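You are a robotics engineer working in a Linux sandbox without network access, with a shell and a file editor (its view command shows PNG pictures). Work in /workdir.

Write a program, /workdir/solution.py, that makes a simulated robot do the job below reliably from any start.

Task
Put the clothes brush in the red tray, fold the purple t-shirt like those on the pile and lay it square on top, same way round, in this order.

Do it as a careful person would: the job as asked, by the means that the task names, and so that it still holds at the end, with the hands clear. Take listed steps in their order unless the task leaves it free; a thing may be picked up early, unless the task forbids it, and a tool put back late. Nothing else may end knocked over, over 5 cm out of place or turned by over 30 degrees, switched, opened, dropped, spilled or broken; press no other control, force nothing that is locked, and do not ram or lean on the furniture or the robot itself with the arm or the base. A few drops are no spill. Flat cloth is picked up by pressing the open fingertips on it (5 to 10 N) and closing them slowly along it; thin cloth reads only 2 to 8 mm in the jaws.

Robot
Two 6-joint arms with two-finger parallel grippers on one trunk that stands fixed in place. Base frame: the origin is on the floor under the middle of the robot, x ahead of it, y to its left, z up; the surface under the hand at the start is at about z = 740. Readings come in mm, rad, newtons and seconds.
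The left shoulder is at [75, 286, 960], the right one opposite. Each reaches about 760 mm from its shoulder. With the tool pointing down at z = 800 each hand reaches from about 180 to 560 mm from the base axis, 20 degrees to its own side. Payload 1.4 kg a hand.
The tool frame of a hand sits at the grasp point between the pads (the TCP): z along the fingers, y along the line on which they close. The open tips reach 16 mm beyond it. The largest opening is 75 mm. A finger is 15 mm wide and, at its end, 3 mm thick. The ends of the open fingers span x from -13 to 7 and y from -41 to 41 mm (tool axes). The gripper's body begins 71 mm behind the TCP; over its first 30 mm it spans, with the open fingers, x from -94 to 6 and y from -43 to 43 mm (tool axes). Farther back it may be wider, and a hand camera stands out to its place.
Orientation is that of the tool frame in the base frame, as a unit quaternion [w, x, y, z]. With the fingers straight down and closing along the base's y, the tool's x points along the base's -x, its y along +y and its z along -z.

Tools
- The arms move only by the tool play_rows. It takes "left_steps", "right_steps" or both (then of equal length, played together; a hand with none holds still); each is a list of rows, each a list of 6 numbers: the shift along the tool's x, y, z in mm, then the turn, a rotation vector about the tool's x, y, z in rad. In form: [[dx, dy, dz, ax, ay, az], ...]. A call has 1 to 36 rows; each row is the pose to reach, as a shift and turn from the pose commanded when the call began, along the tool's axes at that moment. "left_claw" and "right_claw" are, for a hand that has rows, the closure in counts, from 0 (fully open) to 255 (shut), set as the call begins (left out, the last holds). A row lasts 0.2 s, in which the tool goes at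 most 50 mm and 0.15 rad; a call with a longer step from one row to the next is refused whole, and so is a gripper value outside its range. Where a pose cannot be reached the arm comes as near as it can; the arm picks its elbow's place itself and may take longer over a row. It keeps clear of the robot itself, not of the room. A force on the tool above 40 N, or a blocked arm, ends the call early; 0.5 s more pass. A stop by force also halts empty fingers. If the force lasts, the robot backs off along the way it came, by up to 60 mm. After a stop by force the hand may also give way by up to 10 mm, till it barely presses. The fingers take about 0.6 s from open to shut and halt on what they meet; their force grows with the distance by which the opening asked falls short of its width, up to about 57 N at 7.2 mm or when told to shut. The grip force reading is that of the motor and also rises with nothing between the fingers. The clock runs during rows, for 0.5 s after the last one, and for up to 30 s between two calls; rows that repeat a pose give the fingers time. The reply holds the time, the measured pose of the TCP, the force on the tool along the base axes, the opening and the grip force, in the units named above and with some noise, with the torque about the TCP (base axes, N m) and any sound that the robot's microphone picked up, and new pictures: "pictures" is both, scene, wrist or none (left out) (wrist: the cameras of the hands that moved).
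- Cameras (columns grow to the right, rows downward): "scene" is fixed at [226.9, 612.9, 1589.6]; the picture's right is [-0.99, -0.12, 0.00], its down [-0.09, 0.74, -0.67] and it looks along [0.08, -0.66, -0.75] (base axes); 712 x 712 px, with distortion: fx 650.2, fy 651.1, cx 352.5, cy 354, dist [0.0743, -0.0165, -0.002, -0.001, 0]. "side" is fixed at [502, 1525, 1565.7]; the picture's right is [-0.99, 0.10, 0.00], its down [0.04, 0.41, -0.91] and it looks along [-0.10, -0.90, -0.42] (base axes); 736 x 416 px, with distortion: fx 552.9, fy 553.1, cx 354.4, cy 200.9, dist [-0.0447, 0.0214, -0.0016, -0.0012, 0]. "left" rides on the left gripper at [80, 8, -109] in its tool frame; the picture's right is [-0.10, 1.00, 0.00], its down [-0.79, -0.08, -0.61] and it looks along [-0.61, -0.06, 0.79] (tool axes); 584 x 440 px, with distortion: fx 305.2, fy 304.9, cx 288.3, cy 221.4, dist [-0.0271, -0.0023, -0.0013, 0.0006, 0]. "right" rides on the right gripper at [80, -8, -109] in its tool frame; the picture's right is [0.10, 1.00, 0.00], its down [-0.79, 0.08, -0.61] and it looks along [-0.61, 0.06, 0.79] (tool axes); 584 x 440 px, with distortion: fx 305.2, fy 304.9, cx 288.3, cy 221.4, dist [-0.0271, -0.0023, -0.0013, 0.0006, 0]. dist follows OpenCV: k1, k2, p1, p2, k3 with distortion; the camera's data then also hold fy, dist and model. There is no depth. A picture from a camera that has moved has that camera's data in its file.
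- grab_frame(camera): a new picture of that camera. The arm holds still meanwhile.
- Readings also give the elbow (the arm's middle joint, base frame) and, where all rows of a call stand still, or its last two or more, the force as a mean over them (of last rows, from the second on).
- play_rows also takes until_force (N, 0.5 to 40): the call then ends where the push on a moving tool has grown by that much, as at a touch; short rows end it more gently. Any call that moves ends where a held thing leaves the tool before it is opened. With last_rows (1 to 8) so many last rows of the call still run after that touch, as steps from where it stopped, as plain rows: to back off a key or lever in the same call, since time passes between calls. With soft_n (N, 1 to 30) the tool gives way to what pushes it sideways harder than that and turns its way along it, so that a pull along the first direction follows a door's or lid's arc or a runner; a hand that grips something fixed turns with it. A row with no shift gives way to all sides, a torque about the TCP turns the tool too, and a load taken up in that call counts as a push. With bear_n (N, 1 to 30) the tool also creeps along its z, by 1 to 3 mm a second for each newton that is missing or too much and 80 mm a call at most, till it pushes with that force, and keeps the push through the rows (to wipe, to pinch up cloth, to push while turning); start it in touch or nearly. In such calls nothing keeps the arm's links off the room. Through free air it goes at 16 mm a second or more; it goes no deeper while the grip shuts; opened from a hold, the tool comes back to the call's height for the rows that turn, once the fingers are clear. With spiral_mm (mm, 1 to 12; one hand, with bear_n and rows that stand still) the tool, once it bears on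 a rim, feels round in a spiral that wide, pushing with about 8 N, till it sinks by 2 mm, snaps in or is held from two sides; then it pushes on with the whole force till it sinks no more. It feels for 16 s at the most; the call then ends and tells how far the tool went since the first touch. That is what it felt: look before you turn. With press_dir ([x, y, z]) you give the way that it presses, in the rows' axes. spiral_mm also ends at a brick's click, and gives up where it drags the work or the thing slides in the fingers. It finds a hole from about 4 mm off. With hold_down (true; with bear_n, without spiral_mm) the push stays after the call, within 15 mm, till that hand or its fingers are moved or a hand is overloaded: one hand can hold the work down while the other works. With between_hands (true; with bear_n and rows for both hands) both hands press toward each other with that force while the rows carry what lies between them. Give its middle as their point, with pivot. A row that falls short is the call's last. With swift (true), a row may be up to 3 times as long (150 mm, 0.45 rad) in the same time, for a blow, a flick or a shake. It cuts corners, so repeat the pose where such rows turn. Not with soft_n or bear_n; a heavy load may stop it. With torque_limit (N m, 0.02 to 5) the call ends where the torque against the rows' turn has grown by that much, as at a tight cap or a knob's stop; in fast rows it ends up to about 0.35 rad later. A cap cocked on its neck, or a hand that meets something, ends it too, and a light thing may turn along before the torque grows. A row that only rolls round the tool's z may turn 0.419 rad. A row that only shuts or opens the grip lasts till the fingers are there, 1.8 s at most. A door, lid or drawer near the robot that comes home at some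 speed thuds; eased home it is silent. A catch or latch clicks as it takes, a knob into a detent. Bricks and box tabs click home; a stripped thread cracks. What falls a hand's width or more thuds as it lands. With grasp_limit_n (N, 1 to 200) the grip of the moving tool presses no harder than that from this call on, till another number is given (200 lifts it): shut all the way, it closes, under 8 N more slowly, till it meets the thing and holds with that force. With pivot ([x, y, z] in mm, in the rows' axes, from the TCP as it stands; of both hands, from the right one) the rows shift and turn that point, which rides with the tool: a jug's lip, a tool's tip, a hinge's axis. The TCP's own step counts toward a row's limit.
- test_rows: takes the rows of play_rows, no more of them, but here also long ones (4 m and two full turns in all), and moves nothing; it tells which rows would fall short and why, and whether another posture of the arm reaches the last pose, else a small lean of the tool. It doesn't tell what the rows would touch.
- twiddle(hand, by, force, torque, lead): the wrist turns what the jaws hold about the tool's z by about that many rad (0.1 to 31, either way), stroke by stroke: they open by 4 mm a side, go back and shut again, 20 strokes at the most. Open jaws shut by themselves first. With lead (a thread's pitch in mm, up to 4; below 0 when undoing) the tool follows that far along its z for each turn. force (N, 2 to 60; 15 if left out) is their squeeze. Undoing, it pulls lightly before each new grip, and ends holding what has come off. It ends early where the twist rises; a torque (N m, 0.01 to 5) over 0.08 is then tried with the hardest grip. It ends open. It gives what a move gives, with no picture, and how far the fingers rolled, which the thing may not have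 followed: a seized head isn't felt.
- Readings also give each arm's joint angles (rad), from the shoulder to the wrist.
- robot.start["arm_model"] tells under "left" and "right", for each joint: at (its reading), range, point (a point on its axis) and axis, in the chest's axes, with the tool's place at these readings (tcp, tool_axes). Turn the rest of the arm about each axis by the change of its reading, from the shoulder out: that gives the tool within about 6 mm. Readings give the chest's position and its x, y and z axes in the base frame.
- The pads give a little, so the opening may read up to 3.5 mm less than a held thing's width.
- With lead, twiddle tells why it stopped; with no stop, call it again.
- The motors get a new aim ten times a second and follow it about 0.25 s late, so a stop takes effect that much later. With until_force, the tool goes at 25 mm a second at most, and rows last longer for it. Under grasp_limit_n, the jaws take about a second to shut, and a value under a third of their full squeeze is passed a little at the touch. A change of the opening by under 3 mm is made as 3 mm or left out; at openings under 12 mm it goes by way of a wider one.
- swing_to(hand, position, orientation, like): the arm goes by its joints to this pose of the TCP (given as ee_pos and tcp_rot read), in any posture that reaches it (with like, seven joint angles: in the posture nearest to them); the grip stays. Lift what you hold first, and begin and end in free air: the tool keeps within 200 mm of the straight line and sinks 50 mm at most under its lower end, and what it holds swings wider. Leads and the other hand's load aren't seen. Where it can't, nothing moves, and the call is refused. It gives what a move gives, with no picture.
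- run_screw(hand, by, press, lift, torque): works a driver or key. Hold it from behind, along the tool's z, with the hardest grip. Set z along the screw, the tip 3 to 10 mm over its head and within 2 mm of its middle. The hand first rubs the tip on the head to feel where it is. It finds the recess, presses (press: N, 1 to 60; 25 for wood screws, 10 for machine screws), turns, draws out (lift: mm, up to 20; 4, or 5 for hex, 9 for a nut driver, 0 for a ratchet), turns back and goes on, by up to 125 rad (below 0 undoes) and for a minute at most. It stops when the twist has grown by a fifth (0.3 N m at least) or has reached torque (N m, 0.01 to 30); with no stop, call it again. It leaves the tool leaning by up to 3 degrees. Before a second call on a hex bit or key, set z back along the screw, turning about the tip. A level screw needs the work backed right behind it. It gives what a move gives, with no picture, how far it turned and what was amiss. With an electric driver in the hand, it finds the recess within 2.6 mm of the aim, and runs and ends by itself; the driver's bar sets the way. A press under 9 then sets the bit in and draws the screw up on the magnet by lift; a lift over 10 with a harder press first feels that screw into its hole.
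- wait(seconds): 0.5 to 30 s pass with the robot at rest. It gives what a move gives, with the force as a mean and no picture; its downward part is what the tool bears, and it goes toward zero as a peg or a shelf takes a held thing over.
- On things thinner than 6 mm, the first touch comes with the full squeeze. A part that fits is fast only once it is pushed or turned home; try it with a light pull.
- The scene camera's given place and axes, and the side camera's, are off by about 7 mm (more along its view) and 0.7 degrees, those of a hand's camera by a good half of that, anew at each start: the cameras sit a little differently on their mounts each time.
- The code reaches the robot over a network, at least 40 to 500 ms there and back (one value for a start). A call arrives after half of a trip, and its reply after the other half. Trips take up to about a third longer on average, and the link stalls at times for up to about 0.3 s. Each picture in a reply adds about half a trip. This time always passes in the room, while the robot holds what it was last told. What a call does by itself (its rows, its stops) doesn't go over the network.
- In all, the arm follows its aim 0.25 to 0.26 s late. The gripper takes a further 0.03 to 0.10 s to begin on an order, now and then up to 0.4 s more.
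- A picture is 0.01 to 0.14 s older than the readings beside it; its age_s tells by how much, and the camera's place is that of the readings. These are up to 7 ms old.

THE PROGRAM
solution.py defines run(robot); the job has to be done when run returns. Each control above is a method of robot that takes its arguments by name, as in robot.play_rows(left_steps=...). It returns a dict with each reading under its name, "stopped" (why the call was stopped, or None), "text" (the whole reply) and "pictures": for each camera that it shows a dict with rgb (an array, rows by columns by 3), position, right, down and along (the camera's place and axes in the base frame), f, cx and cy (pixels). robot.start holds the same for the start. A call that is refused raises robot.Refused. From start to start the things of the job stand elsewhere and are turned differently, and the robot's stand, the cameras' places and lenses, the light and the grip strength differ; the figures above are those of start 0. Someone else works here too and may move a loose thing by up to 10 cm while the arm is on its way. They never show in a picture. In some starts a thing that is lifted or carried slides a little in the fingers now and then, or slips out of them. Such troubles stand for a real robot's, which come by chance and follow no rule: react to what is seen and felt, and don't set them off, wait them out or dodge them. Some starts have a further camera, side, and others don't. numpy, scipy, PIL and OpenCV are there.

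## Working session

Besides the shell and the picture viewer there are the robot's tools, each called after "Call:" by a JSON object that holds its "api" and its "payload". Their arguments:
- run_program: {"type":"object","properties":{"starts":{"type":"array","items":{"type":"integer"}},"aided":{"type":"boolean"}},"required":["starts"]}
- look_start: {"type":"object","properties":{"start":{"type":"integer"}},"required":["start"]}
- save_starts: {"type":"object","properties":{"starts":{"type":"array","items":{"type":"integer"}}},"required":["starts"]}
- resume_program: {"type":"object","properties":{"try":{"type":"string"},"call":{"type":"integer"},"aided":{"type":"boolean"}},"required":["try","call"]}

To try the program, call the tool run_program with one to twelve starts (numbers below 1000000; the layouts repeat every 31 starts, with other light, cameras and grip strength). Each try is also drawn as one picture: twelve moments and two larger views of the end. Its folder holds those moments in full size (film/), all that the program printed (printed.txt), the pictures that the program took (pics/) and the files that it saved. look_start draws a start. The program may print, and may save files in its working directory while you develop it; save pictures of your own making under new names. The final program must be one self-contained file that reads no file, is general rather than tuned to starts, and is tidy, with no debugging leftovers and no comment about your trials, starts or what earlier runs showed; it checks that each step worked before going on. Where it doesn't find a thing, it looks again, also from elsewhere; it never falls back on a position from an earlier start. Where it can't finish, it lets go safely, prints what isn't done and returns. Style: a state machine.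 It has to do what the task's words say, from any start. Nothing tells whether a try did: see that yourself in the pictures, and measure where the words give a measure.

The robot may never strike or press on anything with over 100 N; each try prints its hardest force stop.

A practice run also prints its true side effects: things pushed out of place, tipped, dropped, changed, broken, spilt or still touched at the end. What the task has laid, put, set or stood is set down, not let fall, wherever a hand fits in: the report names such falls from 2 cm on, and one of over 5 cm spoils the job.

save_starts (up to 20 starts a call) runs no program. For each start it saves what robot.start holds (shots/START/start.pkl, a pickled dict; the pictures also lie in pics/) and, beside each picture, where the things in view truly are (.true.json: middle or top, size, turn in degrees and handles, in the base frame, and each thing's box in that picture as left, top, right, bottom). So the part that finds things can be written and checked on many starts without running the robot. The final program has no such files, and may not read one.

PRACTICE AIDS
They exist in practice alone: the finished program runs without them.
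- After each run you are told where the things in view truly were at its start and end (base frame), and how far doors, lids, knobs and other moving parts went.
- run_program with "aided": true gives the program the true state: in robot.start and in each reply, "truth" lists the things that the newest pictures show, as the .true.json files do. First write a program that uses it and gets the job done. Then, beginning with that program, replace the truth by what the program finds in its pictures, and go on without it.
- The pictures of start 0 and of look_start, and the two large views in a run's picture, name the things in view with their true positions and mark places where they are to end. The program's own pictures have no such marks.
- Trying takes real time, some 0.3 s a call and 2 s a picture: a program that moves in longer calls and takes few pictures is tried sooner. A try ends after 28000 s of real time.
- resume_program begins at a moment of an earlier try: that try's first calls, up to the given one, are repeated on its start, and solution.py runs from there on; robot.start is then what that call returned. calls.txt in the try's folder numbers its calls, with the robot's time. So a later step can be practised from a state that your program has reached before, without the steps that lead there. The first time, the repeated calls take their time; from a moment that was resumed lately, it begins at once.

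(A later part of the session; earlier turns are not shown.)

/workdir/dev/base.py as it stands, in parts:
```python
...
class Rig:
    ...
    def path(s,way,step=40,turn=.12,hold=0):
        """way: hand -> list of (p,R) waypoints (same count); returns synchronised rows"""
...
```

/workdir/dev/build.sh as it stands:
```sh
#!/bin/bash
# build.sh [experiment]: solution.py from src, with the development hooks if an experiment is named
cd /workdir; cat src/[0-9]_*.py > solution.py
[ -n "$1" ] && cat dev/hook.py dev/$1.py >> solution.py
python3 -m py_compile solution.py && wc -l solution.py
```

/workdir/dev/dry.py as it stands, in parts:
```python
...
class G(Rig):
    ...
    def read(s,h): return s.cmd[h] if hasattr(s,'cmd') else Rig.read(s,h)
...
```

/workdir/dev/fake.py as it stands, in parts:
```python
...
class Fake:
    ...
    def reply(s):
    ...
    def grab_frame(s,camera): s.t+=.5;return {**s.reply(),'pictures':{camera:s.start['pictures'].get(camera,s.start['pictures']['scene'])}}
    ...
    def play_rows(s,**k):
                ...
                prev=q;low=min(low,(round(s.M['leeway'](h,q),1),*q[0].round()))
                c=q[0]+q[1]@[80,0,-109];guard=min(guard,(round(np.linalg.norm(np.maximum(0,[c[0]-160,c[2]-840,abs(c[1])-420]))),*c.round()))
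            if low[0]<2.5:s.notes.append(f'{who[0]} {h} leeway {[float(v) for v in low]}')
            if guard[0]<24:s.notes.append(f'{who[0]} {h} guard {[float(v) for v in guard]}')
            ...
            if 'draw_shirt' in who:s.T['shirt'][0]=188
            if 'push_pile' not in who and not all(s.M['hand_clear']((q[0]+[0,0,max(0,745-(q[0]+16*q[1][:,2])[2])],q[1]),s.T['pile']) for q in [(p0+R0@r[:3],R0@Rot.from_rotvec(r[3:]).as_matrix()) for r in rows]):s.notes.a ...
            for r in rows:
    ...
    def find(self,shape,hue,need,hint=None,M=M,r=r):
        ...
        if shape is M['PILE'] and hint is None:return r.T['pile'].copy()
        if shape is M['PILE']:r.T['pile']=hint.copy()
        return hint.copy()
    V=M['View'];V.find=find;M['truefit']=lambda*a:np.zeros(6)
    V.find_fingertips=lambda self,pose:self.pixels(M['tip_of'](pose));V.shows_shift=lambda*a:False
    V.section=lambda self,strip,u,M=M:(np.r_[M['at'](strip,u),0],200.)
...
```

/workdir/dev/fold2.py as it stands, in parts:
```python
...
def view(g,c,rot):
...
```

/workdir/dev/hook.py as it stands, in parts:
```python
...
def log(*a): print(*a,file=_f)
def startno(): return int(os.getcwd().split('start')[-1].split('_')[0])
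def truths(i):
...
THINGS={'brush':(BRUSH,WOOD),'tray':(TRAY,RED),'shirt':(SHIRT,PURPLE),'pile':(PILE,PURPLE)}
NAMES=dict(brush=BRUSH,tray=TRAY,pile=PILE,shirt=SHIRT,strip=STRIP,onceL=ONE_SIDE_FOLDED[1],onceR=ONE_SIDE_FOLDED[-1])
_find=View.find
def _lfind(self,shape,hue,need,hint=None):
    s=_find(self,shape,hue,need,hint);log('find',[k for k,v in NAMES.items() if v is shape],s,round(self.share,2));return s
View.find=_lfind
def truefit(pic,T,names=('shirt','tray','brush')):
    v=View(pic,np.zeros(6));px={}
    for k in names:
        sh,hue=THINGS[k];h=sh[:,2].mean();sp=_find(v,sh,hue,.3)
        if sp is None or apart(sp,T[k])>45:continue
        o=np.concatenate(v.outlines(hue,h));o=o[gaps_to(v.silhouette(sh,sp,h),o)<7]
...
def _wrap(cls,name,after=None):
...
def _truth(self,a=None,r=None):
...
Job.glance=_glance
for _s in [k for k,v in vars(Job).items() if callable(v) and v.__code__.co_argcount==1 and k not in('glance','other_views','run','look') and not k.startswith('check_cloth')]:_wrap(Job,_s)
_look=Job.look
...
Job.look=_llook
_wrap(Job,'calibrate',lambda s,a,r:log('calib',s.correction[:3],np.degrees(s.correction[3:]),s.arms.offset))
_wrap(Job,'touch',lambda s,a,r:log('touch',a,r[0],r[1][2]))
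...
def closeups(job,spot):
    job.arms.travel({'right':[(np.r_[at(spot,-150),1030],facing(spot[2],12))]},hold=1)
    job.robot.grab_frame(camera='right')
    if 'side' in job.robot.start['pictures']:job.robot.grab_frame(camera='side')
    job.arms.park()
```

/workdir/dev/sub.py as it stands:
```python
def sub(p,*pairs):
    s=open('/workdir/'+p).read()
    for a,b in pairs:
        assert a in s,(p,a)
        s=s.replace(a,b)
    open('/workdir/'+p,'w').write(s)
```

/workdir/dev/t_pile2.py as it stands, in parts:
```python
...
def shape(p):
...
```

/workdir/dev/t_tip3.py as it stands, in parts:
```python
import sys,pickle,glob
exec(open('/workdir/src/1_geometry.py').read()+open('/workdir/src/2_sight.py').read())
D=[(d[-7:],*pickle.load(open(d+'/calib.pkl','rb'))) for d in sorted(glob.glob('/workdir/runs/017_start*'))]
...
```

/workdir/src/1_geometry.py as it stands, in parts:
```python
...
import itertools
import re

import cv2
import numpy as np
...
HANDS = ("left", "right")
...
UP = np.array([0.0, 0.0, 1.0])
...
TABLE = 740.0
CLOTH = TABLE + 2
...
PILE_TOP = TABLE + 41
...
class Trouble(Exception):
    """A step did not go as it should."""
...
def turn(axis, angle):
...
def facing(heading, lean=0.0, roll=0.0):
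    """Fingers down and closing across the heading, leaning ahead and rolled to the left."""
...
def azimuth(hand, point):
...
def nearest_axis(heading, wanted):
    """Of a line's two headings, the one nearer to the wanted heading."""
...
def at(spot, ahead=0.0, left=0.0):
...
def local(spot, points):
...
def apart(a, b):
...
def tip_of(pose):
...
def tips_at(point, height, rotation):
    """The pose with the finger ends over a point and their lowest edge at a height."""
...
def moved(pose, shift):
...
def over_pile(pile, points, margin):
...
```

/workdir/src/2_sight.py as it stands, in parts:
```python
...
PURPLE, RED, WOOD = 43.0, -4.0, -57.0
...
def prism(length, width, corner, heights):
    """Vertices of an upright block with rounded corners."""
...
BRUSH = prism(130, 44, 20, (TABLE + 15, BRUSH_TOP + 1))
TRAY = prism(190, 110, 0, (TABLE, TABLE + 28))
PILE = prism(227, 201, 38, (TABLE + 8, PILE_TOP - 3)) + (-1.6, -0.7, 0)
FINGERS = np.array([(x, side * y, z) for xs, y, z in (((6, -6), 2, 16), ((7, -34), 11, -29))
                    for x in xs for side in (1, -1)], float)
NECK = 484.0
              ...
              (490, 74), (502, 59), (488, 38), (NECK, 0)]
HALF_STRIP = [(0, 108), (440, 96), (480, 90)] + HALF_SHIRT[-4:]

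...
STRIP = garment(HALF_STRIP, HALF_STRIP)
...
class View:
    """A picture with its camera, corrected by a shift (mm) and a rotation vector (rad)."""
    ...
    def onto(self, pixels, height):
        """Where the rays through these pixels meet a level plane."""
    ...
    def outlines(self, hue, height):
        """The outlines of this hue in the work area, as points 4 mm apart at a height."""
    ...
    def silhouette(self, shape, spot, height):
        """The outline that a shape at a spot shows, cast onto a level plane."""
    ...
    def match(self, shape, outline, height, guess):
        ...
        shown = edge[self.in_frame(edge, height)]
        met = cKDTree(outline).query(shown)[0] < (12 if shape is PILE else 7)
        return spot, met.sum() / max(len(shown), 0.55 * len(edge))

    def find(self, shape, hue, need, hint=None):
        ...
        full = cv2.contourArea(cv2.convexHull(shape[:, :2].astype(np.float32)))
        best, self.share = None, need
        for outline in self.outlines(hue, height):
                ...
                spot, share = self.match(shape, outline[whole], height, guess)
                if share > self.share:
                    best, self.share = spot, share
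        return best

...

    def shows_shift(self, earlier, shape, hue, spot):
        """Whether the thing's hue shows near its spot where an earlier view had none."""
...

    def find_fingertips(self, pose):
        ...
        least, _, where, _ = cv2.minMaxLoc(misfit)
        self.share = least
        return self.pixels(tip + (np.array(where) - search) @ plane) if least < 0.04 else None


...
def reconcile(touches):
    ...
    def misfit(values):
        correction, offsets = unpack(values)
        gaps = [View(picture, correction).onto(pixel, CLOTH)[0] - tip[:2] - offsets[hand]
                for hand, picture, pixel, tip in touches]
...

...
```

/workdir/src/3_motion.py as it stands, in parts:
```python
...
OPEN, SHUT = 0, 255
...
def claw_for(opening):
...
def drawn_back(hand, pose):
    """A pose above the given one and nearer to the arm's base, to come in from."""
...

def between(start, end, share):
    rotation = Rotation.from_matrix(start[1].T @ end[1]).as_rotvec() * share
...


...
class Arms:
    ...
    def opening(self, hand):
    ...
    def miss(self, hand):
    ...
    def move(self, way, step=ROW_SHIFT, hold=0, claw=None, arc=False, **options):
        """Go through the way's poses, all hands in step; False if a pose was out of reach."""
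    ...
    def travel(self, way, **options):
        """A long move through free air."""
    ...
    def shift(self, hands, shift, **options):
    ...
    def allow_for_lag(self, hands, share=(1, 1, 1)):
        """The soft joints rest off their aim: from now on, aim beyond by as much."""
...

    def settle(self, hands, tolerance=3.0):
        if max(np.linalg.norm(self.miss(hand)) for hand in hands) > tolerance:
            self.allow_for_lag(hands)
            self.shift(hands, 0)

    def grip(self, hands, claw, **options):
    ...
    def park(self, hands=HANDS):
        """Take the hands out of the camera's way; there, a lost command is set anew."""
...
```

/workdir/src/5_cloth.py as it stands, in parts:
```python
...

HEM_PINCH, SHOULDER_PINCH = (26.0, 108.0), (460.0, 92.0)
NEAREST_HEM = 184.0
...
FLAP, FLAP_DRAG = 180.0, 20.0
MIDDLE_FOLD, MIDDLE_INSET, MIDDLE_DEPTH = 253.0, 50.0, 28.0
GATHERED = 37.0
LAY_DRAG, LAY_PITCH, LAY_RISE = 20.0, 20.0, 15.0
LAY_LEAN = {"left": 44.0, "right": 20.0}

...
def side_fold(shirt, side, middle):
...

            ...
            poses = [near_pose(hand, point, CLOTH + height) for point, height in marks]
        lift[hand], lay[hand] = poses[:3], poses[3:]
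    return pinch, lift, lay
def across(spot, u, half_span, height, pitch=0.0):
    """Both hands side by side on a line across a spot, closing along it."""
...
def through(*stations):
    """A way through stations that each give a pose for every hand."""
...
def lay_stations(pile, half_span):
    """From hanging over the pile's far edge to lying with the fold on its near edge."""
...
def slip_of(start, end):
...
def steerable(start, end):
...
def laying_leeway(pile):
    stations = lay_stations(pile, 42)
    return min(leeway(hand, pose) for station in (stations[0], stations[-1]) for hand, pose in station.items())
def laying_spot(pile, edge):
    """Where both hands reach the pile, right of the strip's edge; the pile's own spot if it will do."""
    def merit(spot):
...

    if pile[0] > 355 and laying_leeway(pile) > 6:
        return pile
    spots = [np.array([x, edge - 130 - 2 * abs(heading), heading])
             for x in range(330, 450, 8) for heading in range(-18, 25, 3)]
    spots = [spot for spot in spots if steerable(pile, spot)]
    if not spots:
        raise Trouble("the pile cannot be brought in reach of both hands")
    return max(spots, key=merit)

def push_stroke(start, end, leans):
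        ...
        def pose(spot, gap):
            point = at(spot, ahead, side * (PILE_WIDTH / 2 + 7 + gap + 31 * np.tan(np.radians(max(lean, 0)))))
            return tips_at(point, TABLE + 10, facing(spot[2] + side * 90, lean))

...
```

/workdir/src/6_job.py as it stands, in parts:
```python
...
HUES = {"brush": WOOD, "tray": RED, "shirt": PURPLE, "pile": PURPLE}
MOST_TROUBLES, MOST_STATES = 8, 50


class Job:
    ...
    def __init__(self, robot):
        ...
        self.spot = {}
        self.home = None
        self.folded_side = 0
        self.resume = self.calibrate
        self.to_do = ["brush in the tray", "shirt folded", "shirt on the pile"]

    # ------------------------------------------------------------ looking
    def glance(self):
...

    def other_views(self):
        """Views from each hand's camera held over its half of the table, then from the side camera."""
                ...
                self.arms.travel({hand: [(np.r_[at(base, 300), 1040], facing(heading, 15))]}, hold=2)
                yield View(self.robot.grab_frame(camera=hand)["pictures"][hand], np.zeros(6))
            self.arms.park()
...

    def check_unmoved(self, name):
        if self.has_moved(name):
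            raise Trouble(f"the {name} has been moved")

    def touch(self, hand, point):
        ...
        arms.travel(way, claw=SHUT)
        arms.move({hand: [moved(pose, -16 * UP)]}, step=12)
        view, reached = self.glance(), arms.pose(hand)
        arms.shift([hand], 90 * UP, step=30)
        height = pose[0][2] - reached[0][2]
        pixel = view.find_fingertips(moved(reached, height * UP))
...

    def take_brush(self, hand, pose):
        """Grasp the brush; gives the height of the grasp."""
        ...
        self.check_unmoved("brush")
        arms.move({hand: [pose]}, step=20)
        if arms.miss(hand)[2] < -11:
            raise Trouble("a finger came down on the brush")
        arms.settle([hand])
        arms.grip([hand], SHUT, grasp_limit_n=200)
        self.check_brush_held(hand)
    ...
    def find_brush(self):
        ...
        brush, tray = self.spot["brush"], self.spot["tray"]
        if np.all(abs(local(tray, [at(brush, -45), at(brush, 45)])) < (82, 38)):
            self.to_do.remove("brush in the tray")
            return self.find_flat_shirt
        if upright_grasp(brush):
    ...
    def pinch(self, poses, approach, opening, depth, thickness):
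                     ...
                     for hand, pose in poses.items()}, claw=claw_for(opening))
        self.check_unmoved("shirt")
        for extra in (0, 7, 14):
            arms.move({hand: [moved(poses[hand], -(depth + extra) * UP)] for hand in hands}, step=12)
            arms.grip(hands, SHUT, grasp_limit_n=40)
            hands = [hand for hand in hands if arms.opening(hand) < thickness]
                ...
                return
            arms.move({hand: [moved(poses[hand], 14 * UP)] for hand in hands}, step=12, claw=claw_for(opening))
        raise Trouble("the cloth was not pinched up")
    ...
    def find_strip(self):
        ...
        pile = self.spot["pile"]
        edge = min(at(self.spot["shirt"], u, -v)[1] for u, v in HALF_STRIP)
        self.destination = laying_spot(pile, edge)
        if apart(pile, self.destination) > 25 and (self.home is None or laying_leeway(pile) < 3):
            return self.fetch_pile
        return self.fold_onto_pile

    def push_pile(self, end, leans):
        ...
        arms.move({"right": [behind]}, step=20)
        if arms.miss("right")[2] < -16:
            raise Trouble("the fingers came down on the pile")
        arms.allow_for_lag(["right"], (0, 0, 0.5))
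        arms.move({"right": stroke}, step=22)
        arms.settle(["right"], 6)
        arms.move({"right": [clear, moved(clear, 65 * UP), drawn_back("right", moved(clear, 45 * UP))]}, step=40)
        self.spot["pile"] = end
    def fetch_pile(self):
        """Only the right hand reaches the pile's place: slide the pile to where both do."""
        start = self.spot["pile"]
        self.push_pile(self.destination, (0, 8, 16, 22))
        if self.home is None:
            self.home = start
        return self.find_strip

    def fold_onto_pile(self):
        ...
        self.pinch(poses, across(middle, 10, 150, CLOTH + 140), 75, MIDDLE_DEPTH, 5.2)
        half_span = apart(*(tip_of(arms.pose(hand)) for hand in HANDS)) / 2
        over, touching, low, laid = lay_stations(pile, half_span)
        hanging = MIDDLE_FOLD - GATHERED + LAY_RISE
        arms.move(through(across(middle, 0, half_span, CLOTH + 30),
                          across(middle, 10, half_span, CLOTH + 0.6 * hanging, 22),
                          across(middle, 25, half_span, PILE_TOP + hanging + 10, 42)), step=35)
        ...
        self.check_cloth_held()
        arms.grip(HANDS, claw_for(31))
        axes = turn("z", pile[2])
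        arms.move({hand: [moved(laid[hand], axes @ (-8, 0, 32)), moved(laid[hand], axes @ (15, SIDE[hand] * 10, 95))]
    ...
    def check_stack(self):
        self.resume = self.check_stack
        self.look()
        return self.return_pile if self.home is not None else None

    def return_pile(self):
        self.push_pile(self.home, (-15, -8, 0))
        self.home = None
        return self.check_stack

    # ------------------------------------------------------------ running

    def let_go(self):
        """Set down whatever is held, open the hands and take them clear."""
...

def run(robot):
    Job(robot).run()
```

```bash
cd /workdir; python3 - <<'E'
import sys;sys.path.insert(0,'dev')
from sub import sub
sub('src/2_sight.py',
("PILE = prism(227, 201, 38, (TABLE + 8, PILE_TOP - 3)) + (-1.6, -0.7, 0)\n",
 "PILE = prism(227, 201, 38, (TABLE + 8, PILE_TOP - 3)) + (-1.6, -0.7, 0)\nSTACK = prism(234, 206, 34, (TABLE + 8, PILE_TOP + 22))\n"),
("HALF_STRIP = [(0, 108), (440, 96), (480, 90)]","HALF_STRIP = [(0, 97), (440, 104), (474, 100)]"),
("< (12 if shape is PILE else 7)","< (12 if shape is PILE or shape is STACK else 7)"),
("best, self.share = None, need","best = None"),
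("""                if share > self.share:
                    best, self.share = spot, share""","""                if share > need:
                    best, need = spot, share"""),
("        self.share = least\n",""),
("""    def shows_shift(self""",'''    def overhang(self, shape, spot):
        """How far purple cloth shows beyond a shape at a spot."""
        height = shape[:, 2].mean()
        edge = self.silhouette(shape, spot, height).astype(np.float32)
        return max((-cv2.pointPolygonTest(edge, (float(x), float(y)), True)
                    for outline in self.outlines(PURPLE, height) for x, y in outline), default=np.inf)

    def shows_shift(self'''),
("onto(pixel, CLOTH)[0] - tip[:2]","onto(pixel, CLOTH + 4)[0] - tip[:2]"),
)
sub('src/3_motion.py',
('''def between(start''','''def pressed(hand, pose, depth):
    """The aim that presses the fingertips straight down at a pose, though the soft arm gives way outward."""
    give = 0.33 * turn("z", azimuth(hand, pose[0]))[:2, 0] + 0.38 * pose[1][:2, 2]
    return moved(pose, -depth * np.r_[give, 1])


def between(start'''),
('''    def settle(self, hands, tolerance=3.0):
        if max(np.linalg.norm(self.miss(hand)) for hand in hands) > tolerance:
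            self.allow_for_lag(hands)
            self.shift(hands, 0)
''','''    def settle(self, hand, direction, tolerance):
        """Make up what the hand lacks of its goal along a direction."""
        lack = self.miss(hand) @ direction
        if abs(lack) > tolerance:
            self.lag[hand] = self.lag[hand] + lack * direction
            self.shift([hand], 0)
'''))
sub('src/5_cloth.py',
("(26.0, 108.0), (460.0, 92.0)","(26.0, 90.0), (442.0, 108.0)"),
("MIDDLE_FOLD, MIDDLE_INSET, MIDDLE_DEPTH = 253.0, 50.0, 28.0","MIDDLE_FOLD, MIDDLE_INSET, MIDDLE_DEPTH, MIDDLE_SPREAD = 246.0, 30.0, 28.0, 2.0"),
('"left": 44.0','"left": 40.0'),
("lift[hand], lay[hand] = poses[:3], poses[3:]","lift[hand], lay[hand] = [pinch[hand]] + poses[:3], poses[3:]"),
("lay_stations(pile, 42)","lay_stations(pile, 100 - MIDDLE_INSET)"),
('''    if pile[0] > 355 and laying_leeway(pile) > 6:
        return pile
''',''),
('''    spots = [spot for spot in spots if steerable(pile, spot)]
    if not spots:
        raise Trouble("the pile cannot be brought in reach of both hands")
    return max(spots, key=merit)''','''    return max([pile] + [spot for spot in spots if steerable(pile, spot)], key=merit)'''),
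('''"""Where both hands reach the pile, right of the strip's edge; the pile's own spot if it will do."""''','''"""The spot right of the strip's edge, of those the pile can be slid to, that both hands reach best."""'''),
("tips_at(point, TABLE + 10, facing(spot[2] + side * 90, lean))","tips_at(point, TABLE + 3, facing(spot[2] + side * 90, lean))"),
)
sub('src/6_job.py',
('''MOST_TROUBLES, MOST_STATES = 8, 50
''','''BRUSH_IN_TRAY, SHIRT_ON_PILE = "brush in the tray", "shirt folded and laid square on the pile"
PILE_IN_PLACE = "pile back in its place"
MOST_TROUBLES, MOST_VISITS = 4, 12
'''),
('''        self.home = None
        self.folded_side = 0
        self.resume = self.calibrate
        self.to_do = ["brush in the tray", "shirt folded", "shirt on the pile"]
''','''        self.home = self.destination = None
        self.folded_side = 0
        self.resume = self.calibrate
        self.done = {BRUSH_IN_TRAY: False, SHIRT_ON_PILE: False, PILE_IN_PLACE: True}
'''),
('''    def other_views(self):''','''    def hand_view(self, hand):
        picture = self.robot.grab_frame(camera=hand)["pictures"][hand]
        return View(picture, np.r_[self.arms.offset[hand], 0, 0, 0])

    def other_views(self):'''),
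('''yield View(self.robot.grab_frame(camera=hand)["pictures"][hand], np.zeros(6))''','yield self.hand_view(hand)'),
('''    def check_unmoved(self, name):
        if self.has_moved(name):
            raise Trouble(f"the {name} has been moved")
''','''    def check_unmoved(self, *names):
        for name in names:
            if self.has_moved(name):
                raise Trouble(f"the {name} has been moved")
'''),
("arms.move({hand: [moved(pose, -16 * UP)]}, step=12)","arms.move({hand: [pose, pressed(hand, pose, 14)]}, step=12)"),
("        arms.shift([hand], 90 * UP, step=30)\n        height","        arms.move({hand: [pose, moved(pose, 75 * UP)]}, step=30)\n        height"),
('''    def take_brush(self, hand, pose):''','''    def centred_on_brush(self, hand, pose):
        """The grasp, moved across the brush to where the hand's own camera sees it."""
        brush = self.spot["brush"]
        seen = self.hand_view(hand).find(BRUSH, WOOD, 0.5, brush)
        if seen is None:
            return pose
        if apart(seen, brush) > 45:
            raise Trouble("the brush has been moved")
        seen[2] = nearest_axis(seen[2], brush[2])
        aside = local(brush, pose[0])[1] - local(seen, pose[0])[1]
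        return moved(pose, turn("z", seen[2]) @ (0, aside, 0))

    def take_brush(self, hand, pose):'''),
('''        arms.move({hand: [pose]}, step=20)
        if arms.miss(hand)[2] < -11:
            raise Trouble("a finger came down on the brush")
        arms.settle([hand])
''','''        pose = self.centred_on_brush(hand, pose)
        arms.move({hand: [moved(pose, 40 * UP), pose]}, step=14)
        if arms.miss(hand)[2] < -11:
            raise Trouble("a finger came down on the brush")
        arms.settle(hand, pose[1][:, 1], 4)
'''),
('''        if np.all(abs(local(tray, [at(brush, -45), at(brush, 45)])) < (82, 38)):
            self.to_do.remove("brush in the tray")
''','''        self.done[BRUSH_IN_TRAY] = np.all(abs(local(tray, [at(brush, -45), at(brush, 45)])) < (82, 38))
        if self.done[BRUSH_IN_TRAY]:
'''),
('''        self.check_unmoved("shirt")
        for extra in (0, 7, 14):
            arms.move({hand: [moved(poses[hand], -(depth + extra) * UP)] for hand in hands}, step=12)
''','''        self.check_unmoved("shirt")
        for extra in (0, 7, 14):
            arms.move({hand: [poses[hand], pressed(hand, poses[hand], depth + extra)] for hand in hands}, step=12)
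'''),
("arms.move({hand: [moved(poses[hand], 14 * UP)] for hand in hands}, step=12, claw=claw_for(opening))",
 "arms.grip(hands, claw_for(20))\n            arms.move({hand: [poses[hand], moved(poses[hand], 22 * UP)] for hand in hands}, step=12)\n            arms.grip(hands, claw_for(opening))"),
('''        edge = min(at(self.spot["shirt"], u, -v)[1] for u, v in HALF_STRIP)
        self.destination = laying_spot(pile, edge)
        if apart(pile, self.destination) > 25 and (self.home is None or laying_leeway(pile) < 3):
            return self.fetch_pile
        return self.fold_onto_pile
''','''        if laying_leeway(pile) > (8 if self.home is None else 2):
            return self.fold_onto_pile
        self.destination = laying_spot(pile, min(at(self.spot["shirt"], u, -v)[1] for u, v in HALF_STRIP))
        if apart(pile, self.destination) > 20:
            return self.fetch_pile
        if laying_leeway(pile) < -4:
            raise Trouble("the pile cannot be brought in reach of both hands")
        return self.fold_onto_pile
'''),
('''        if arms.miss("right")[2] < -16:
            raise Trouble("the fingers came down on the pile")
        arms.allow_for_lag(["right"], (0, 0, 0.5))
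        arms.move({"right": stroke}, step=22)
        arms.settle(["right"], 6)
''','''        if arms.miss("right")[2] < -18:
            raise Trouble("the fingers came down on the pile")
        if self.home is None:
            self.home = self.spot["pile"]
        self.done[PILE_IN_PLACE] = False
        arms.move({"right": stroke}, step=18)
        arms.settle("right", turn("z", end[2])[:, 1], 5)
'''),
('''        start = self.spot["pile"]
        self.push_pile(self.destination, (0, 8, 16, 22))
        if self.home is None:
            self.home = start
''','''        self.push_pile(self.destination, (0, 8, 16, 22))
'''),
('''        half_span = apart(*(tip_of(arms.pose(hand)) for hand in HANDS)) / 2
''','''        half_span = width / 2 - MIDDLE_INSET + MIDDLE_SPREAD
'''),
('''        arms.move(through(across(middle, 0, half_span, CLOTH + 30),
''','''        arms.move(through(poses, across(middle, 0, half_span, CLOTH + 30),
'''),
('''        arms.grip(HANDS, claw_for(31))
''','''        self.shape["pile"], self.resume = STACK, self.check_stack
        arms.grip(HANDS, claw_for(31))
'''),
('''        self.resume = self.check_stack
        self.look()
        return self.return_pile if self.home is not None else None

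    def return_pile(self):
        self.push_pile(self.home, (-15, -8, 0))
        self.home = None
        return self.check_stack
''','''        """See that no cloth sticks out from the pile, and that the pile stands where it stood."""
        self.resume = self.check_stack
        self.look("pile")
        pile = self.spot["pile"]
        self.done[SHIRT_ON_PILE] = self.shape["pile"] is STACK and self.view.overhang(STACK, pile) < 25
        if self.home is None:
            return None
        self.done[PILE_IN_PLACE] = apart(pile, self.home) < 40 and abs(pile[2] - self.home[2]) < 20
        return self.return_pile if abs(local(pile, self.home)[1]) > 25 else None

    def return_pile(self):
        pile = self.spot["pile"]
        ahead, aside = local(pile, self.home)
        straight = np.r_[at(pile, np.clip(ahead, -0.3 * abs(aside), 0.3 * abs(aside)), aside), pile[2]]
        self.push_pile(self.home if abs(slip_of(pile, self.home)) < 35 else straight, (-15, -8, 0, 8, 16))
        return self.check_stack
'''),
)
s=open('src/6_job.py').read();a=s.index('    def let_go(self):');b=s.index('def run(robot):')
s=s[:a]+'''    def set_down(self):
        """Lower whatever the hands hold until it rests."""
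        arms, way = self.arms, {}
        for hand in HANDS:
            if arms.claw[hand] == SHUT and arms.opening(hand) > 1.5:
                pose = arms.pose(hand)
                on_pile = "pile" in self.spot and over_pile(self.spot["pile"], pose[0], 10)
                way[hand] = [moved(pose, min(0, (PILE_TOP if on_pile else TABLE) + 14 - tip_of(pose)[2]) * UP)]
        if way:
            arms.move(way, step=20)

    def open_hands(self):
        for hand in HANDS:
            if self.arms.claw[hand] == SHUT:
                self.arms.grip([hand], claw_for(self.arms.opening(hand) + 22))

    def rise(self):
        low = {hand: self.arms.pose(hand) for hand in HANDS if self.arms.pose(hand)[0][2] < 880}
        if low:
            self.arms.move({hand: [moved(pose, 35 * UP), drawn_back(hand, moved(pose, 25 * UP))]
                            for hand, pose in low.items()}, step=30)

    def let_go(self):
        """Set down what is held, open the hands and take them clear."""
        for step in (self.set_down, self.open_hands, self.rise, self.arms.park):
            try:
                step()
            except (Trouble, self.robot.Refused) as trouble:
                print(f"while letting go: {trouble}")

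    def run(self):
        state, visits, troubles = self.calibrate, Counter(), Counter()
        while state is not None:
            try:
                visits[state] += 1
                if visits[state] > MOST_VISITS:
                    raise Trouble("this step has been tried too often")
                state = state()
            except (Trouble, self.robot.Refused) as trouble:
                print(f"{state.__name__}: {trouble}")
                self.let_go()
                troubles[self.resume] += 1
                if troubles[self.resume] <= MOST_TROUBLES:
                    state = self.resume
                elif self.home is not None and self.resume != self.check_stack:
                    state = self.check_stack
                else:
                    state = None
        undone = [step for step, done in self.done.items() if not done]
        print("Not done: " + "; ".join(undone) if undone else "Done.")


'''+s[b:]
open('src/6_job.py','w').write(s)
sub('src/1_geometry.py',("import re\n","import re\nfrom collections import Counter\n"))
sub('dev/hook.py',
("strip=STRIP,","strip=STRIP,stack=STACK,"),
("""    s=_find(self,shape,hue,need,hint);log(""","""    self.share=0;s=_find(self,shape,hue,need,hint);log("""),
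("View.find=_lfind\n","""View.find=_lfind
_match=View.match
def _lmatch(self,*a):
    r=_match(self,*a);self.share=max(getattr(self,'share',0),r[1]);return r
View.match=_lmatch
"""),
("and k not in('glance','other_views','run','look')","and k not in('__init__','glance','other_views','run','look','check_unmoved','set_down','open_hands','rise')"),
("_wrap(Job,'calibrate',lambda s,a,r:log('calib',s.correction[:3],np.degrees(s.correction[3:]),s.arms.offset))",
 "_cal=Job.calibrate\ndef calibrate(s):\n    r=_cal(s);log('calib',s.correction[:3],np.degrees(s.correction[3:]),s.arms.offset);return r\nJob.calibrate=calibrate\n_wrap(Job,'centred_on_brush',lambda s,a,r:log('centred',a[0],r[0]-a[1][0]))\n_wrap(View,'overhang',lambda s,a,r:log('overhang',r))"),
("""    job.arms.travel({'right':[(np.r_[at(spot,-150),1030],facing(spot[2],12))]},hold=1)
    job.robot.grab_frame(camera='right')
    if 'side' in job.robot.start['pictures']:job.robot.grab_frame(camera='side')
""","""    job.arms.travel({'right':[(np.r_[at(spot,-60),960],facing(spot[2],-5))]},hold=1)
    job.last_truth=job.robot.grab_frame(camera='right').get('truth',[]);_truth(job)
    if 'side' in job.robot.start['pictures']:job.robot.grab_frame(camera='side')
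"""))
sub('dev/fake.py',
("        if shape is M['PILE']:r.T['pile']=hint.copy()","        if shape is M['PILE'] or shape is M['STACK']:r.T['pile']=hint.copy()"),
("V.shows_shift=lambda*a:False","V.shows_shift=lambda*a:False;V.overhang=lambda*a:0"))
E
cat > dev/exp021.py <<'E'
def run(robot):
    n=startno();V=STARTS.index(n) if n in STARTS else 0
    v=VARIANTS[V%len(VARIANTS)]
    globals().update(v);log('variant',v,truths(n));j=Job(robot)
    fo=j.fold_onto_pile;cc=j.check_cloth_held;busy=[]
    def fold_onto_pile():
        busy.append(1);r=fo();busy.clear();j.arms.park();closeups(j,j.spot['pile']);return r
    def check():
        if busy:j.glance();_truth(j)
        cc()
    j.fold_onto_pile=fold_onto_pile;j.check_cloth_held=check
    j.run();print('t',j.arms.reply['t'])
VARIANTS=[{},dict(MIDDLE_INSET=20),dict(MIDDLE_INSET=42),dict(MIDDLE_SPREAD=8)]
STARTS=[2015+k for k in range(12)]
E
dev/build.sh exp021; python3 dev/fake.py 2>&1 | grep -v '^t ' | tail -60; python3 -c "print(2015%31)"
```

```text
1226 solution.py
0 Done.
      take_brush right not clear
      grip right not clear
      pinch left camera at tray
      grip left camera at tray
1 Done.
2 Done.
      pinch left camera at tray
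      grip left camera at tray
3 Done.
      pinch left camera at tray
      grip left camera at tray
4 Done.
      pinch left camera at tray
      grip left camera at tray
5 Done.
      fold_side right not clear
      grip right not clear
6 Done.
      pinch left camera at tray
      grip left camera at tray
7 Done.
8 Done.
9 Done.
10 Done.
11 Done.
12 Done.
      pinch left camera at tray
      grip left camera at tray
13 Done.
      pinch left camera at tray
      grip left camera at tray
14 Done.
15 Done.
16 Done.
17 Done.
18 Done.
19 Done.
20 Done.
21 Done.
22 Done.
23 Done.
24 Done.
25 Done.
      pinch left camera at tray
      grip left camera at tray
26 Done.
      pinch left camera at tray
      grip left camera at tray
27 Done.
      pinch right guard [23.0, 164.0, 90.0, 863.0]
      grip right guard [23.0, 164.0, 90.0, 863.0]
28 Done.
29 Done.
30 Done.
      pinch left camera at tray
      grip left camera at tray
0
```

```bash
cd /workdir; sed -i 's/"left": 40.0/"left": 36.0/' src/5_cloth.py; python3 - <<'E'
import sys;sys.path.insert(0,'dev')
from sub import sub
sub('dev/fake.py',("c=q[0]+q[1]@[80,0,-109]\n                if c[2]<768+22","c=q[0]+q[1]@[80,0,-109];c[2]+=max(0,745-(q[0]+16*q[1][:,2])[2])\n                if c[2]<768+28"),
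("s.notes.append(f'{who[0]} {h} not clear')","s.notes.append(f'{who[0]} {h} not clear {(prev[0]+prev[1]@[80,0,-109]).round()} pile {s.T[\"pile\"].round()}')"))
E
dev/build.sh exp021; python3 dev/fake.py 2>&1 | grep -v '^t ' | grep -B1 '^  ' ; python3 dev/layouts.py | cut -d'N' -f1 | tr '\n' ';'; grep -h "find \['pile\|find \['stack" /tmp/fake/x_start*/log.txt | wc -l; for i in $(seq 0 30); do echo $i $(grep "find \['pile" /tmp/fake/x_start$i/log.txt | sed -n '1p;$p' | cut -d']' -f2) $(grep -c 'STATE fetch' /tmp/fake/x_start$i/log.txt) $(grep -c 'STATE return' /tmp/fake/x_start$i/log.txt); done
```

```text
1226 solution.py
0 Done.
      take_brush right not clear [ 534. -461.  807.] pile [ 428. -477.   -6.]
      grip right not clear [ 534. -461.  807.] pile [ 428. -477.   -6.]
--
5 Done.
      fold_side right not clear [ 495. -153.  802.] pile [ 395. -299.   10.]
      grip right not clear [ 495. -153.  802.] pile [ 395. -299.   10.]
--
27 Done.
      pinch right guard [23.0, 164.0, 90.0, 863.0]
      grip right guard [23.0, 164.0, 90.0, 863.0]
0 x0 184.0 yc -40.0 rot -6.0 ;1 x0 184.0 yc 110.0 rot -17.0 ;2 x0 184.0 yc -40.0 rot 0.0 ;3 x0 184.0 yc -40.0 rot -2.0 ;4 x0 184.0 yc -40.0 rot 0.0 ;5 x0 184.0 yc 110.0 rot 10.0 ;6 x0 184.0 yc -40.0 rot -9.0 ;7 x0 184.0 yc 60.0 rot 2.0 ;8 x0 234.0 yc 60.0 rot 14.0 ;9 x0 184.0 yc 110.0 rot 10.0 ;10 x0 184.0 yc 10.0 rot 0.0 ;11 x0 234.0 yc 60.0 rot -3.0 ;12 x0 184.0 yc -40.0 rot 17.0 ;13 x0 184.0 yc -40.0 rot -9.0 ;14 x0 184.0 yc 60.0 rot 2.0 ;15 x0 234.0 yc 60.0 rot 5.0 ;16 x0 184.0 yc 10.0 rot 5.0 ;17 x0 184.0 yc 10.0 rot -10.0 ;18 x0 184.0 yc 10.0 rot -2.0 ;19 x0 184.0 yc 60.0 rot 5.0 ;20 x0 234.0 yc 60.0 rot 8.0 ;21 x0 184.0 yc 10.0 rot 3.0 ;22 x0 234.0 yc 60.0 rot -3.0 ;23 x0 184.0 yc 10.0 rot 9.0 ;24 x0 234.0 yc 110.0 rot -9.0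 ;25 x0 184.0 yc -40.0 rot -26.0 ;26 x0 184.0 yc -40.0 rot 4.0 ;27 x0 184.0 yc 110.0 rot -2.0 ;28 x0 184.0 yc 10.0 rot -1.0 ;29 x0 184.0 yc 10.0 rot 8.0 ;30 x0 184.0 yc -90.0 rot 16.0 ;0
0 1 1
1 1 1
2 1 1
3 1 1
4 1 1
5 1 1
6 1 1
7 1 1
8 1 1
9 1 1
10 1 1
11 1 1
12 1 1
13 1 1
14 1 1
15 1 1
16 1 1
17 1 1
18 1 1
19 1 1
20 1 1
21 1 1
22 1 1
23 1 1
24 1 1
25 1 1
26 1 1
27 1 1
28 1 1
29 1 1
30 1 1
```

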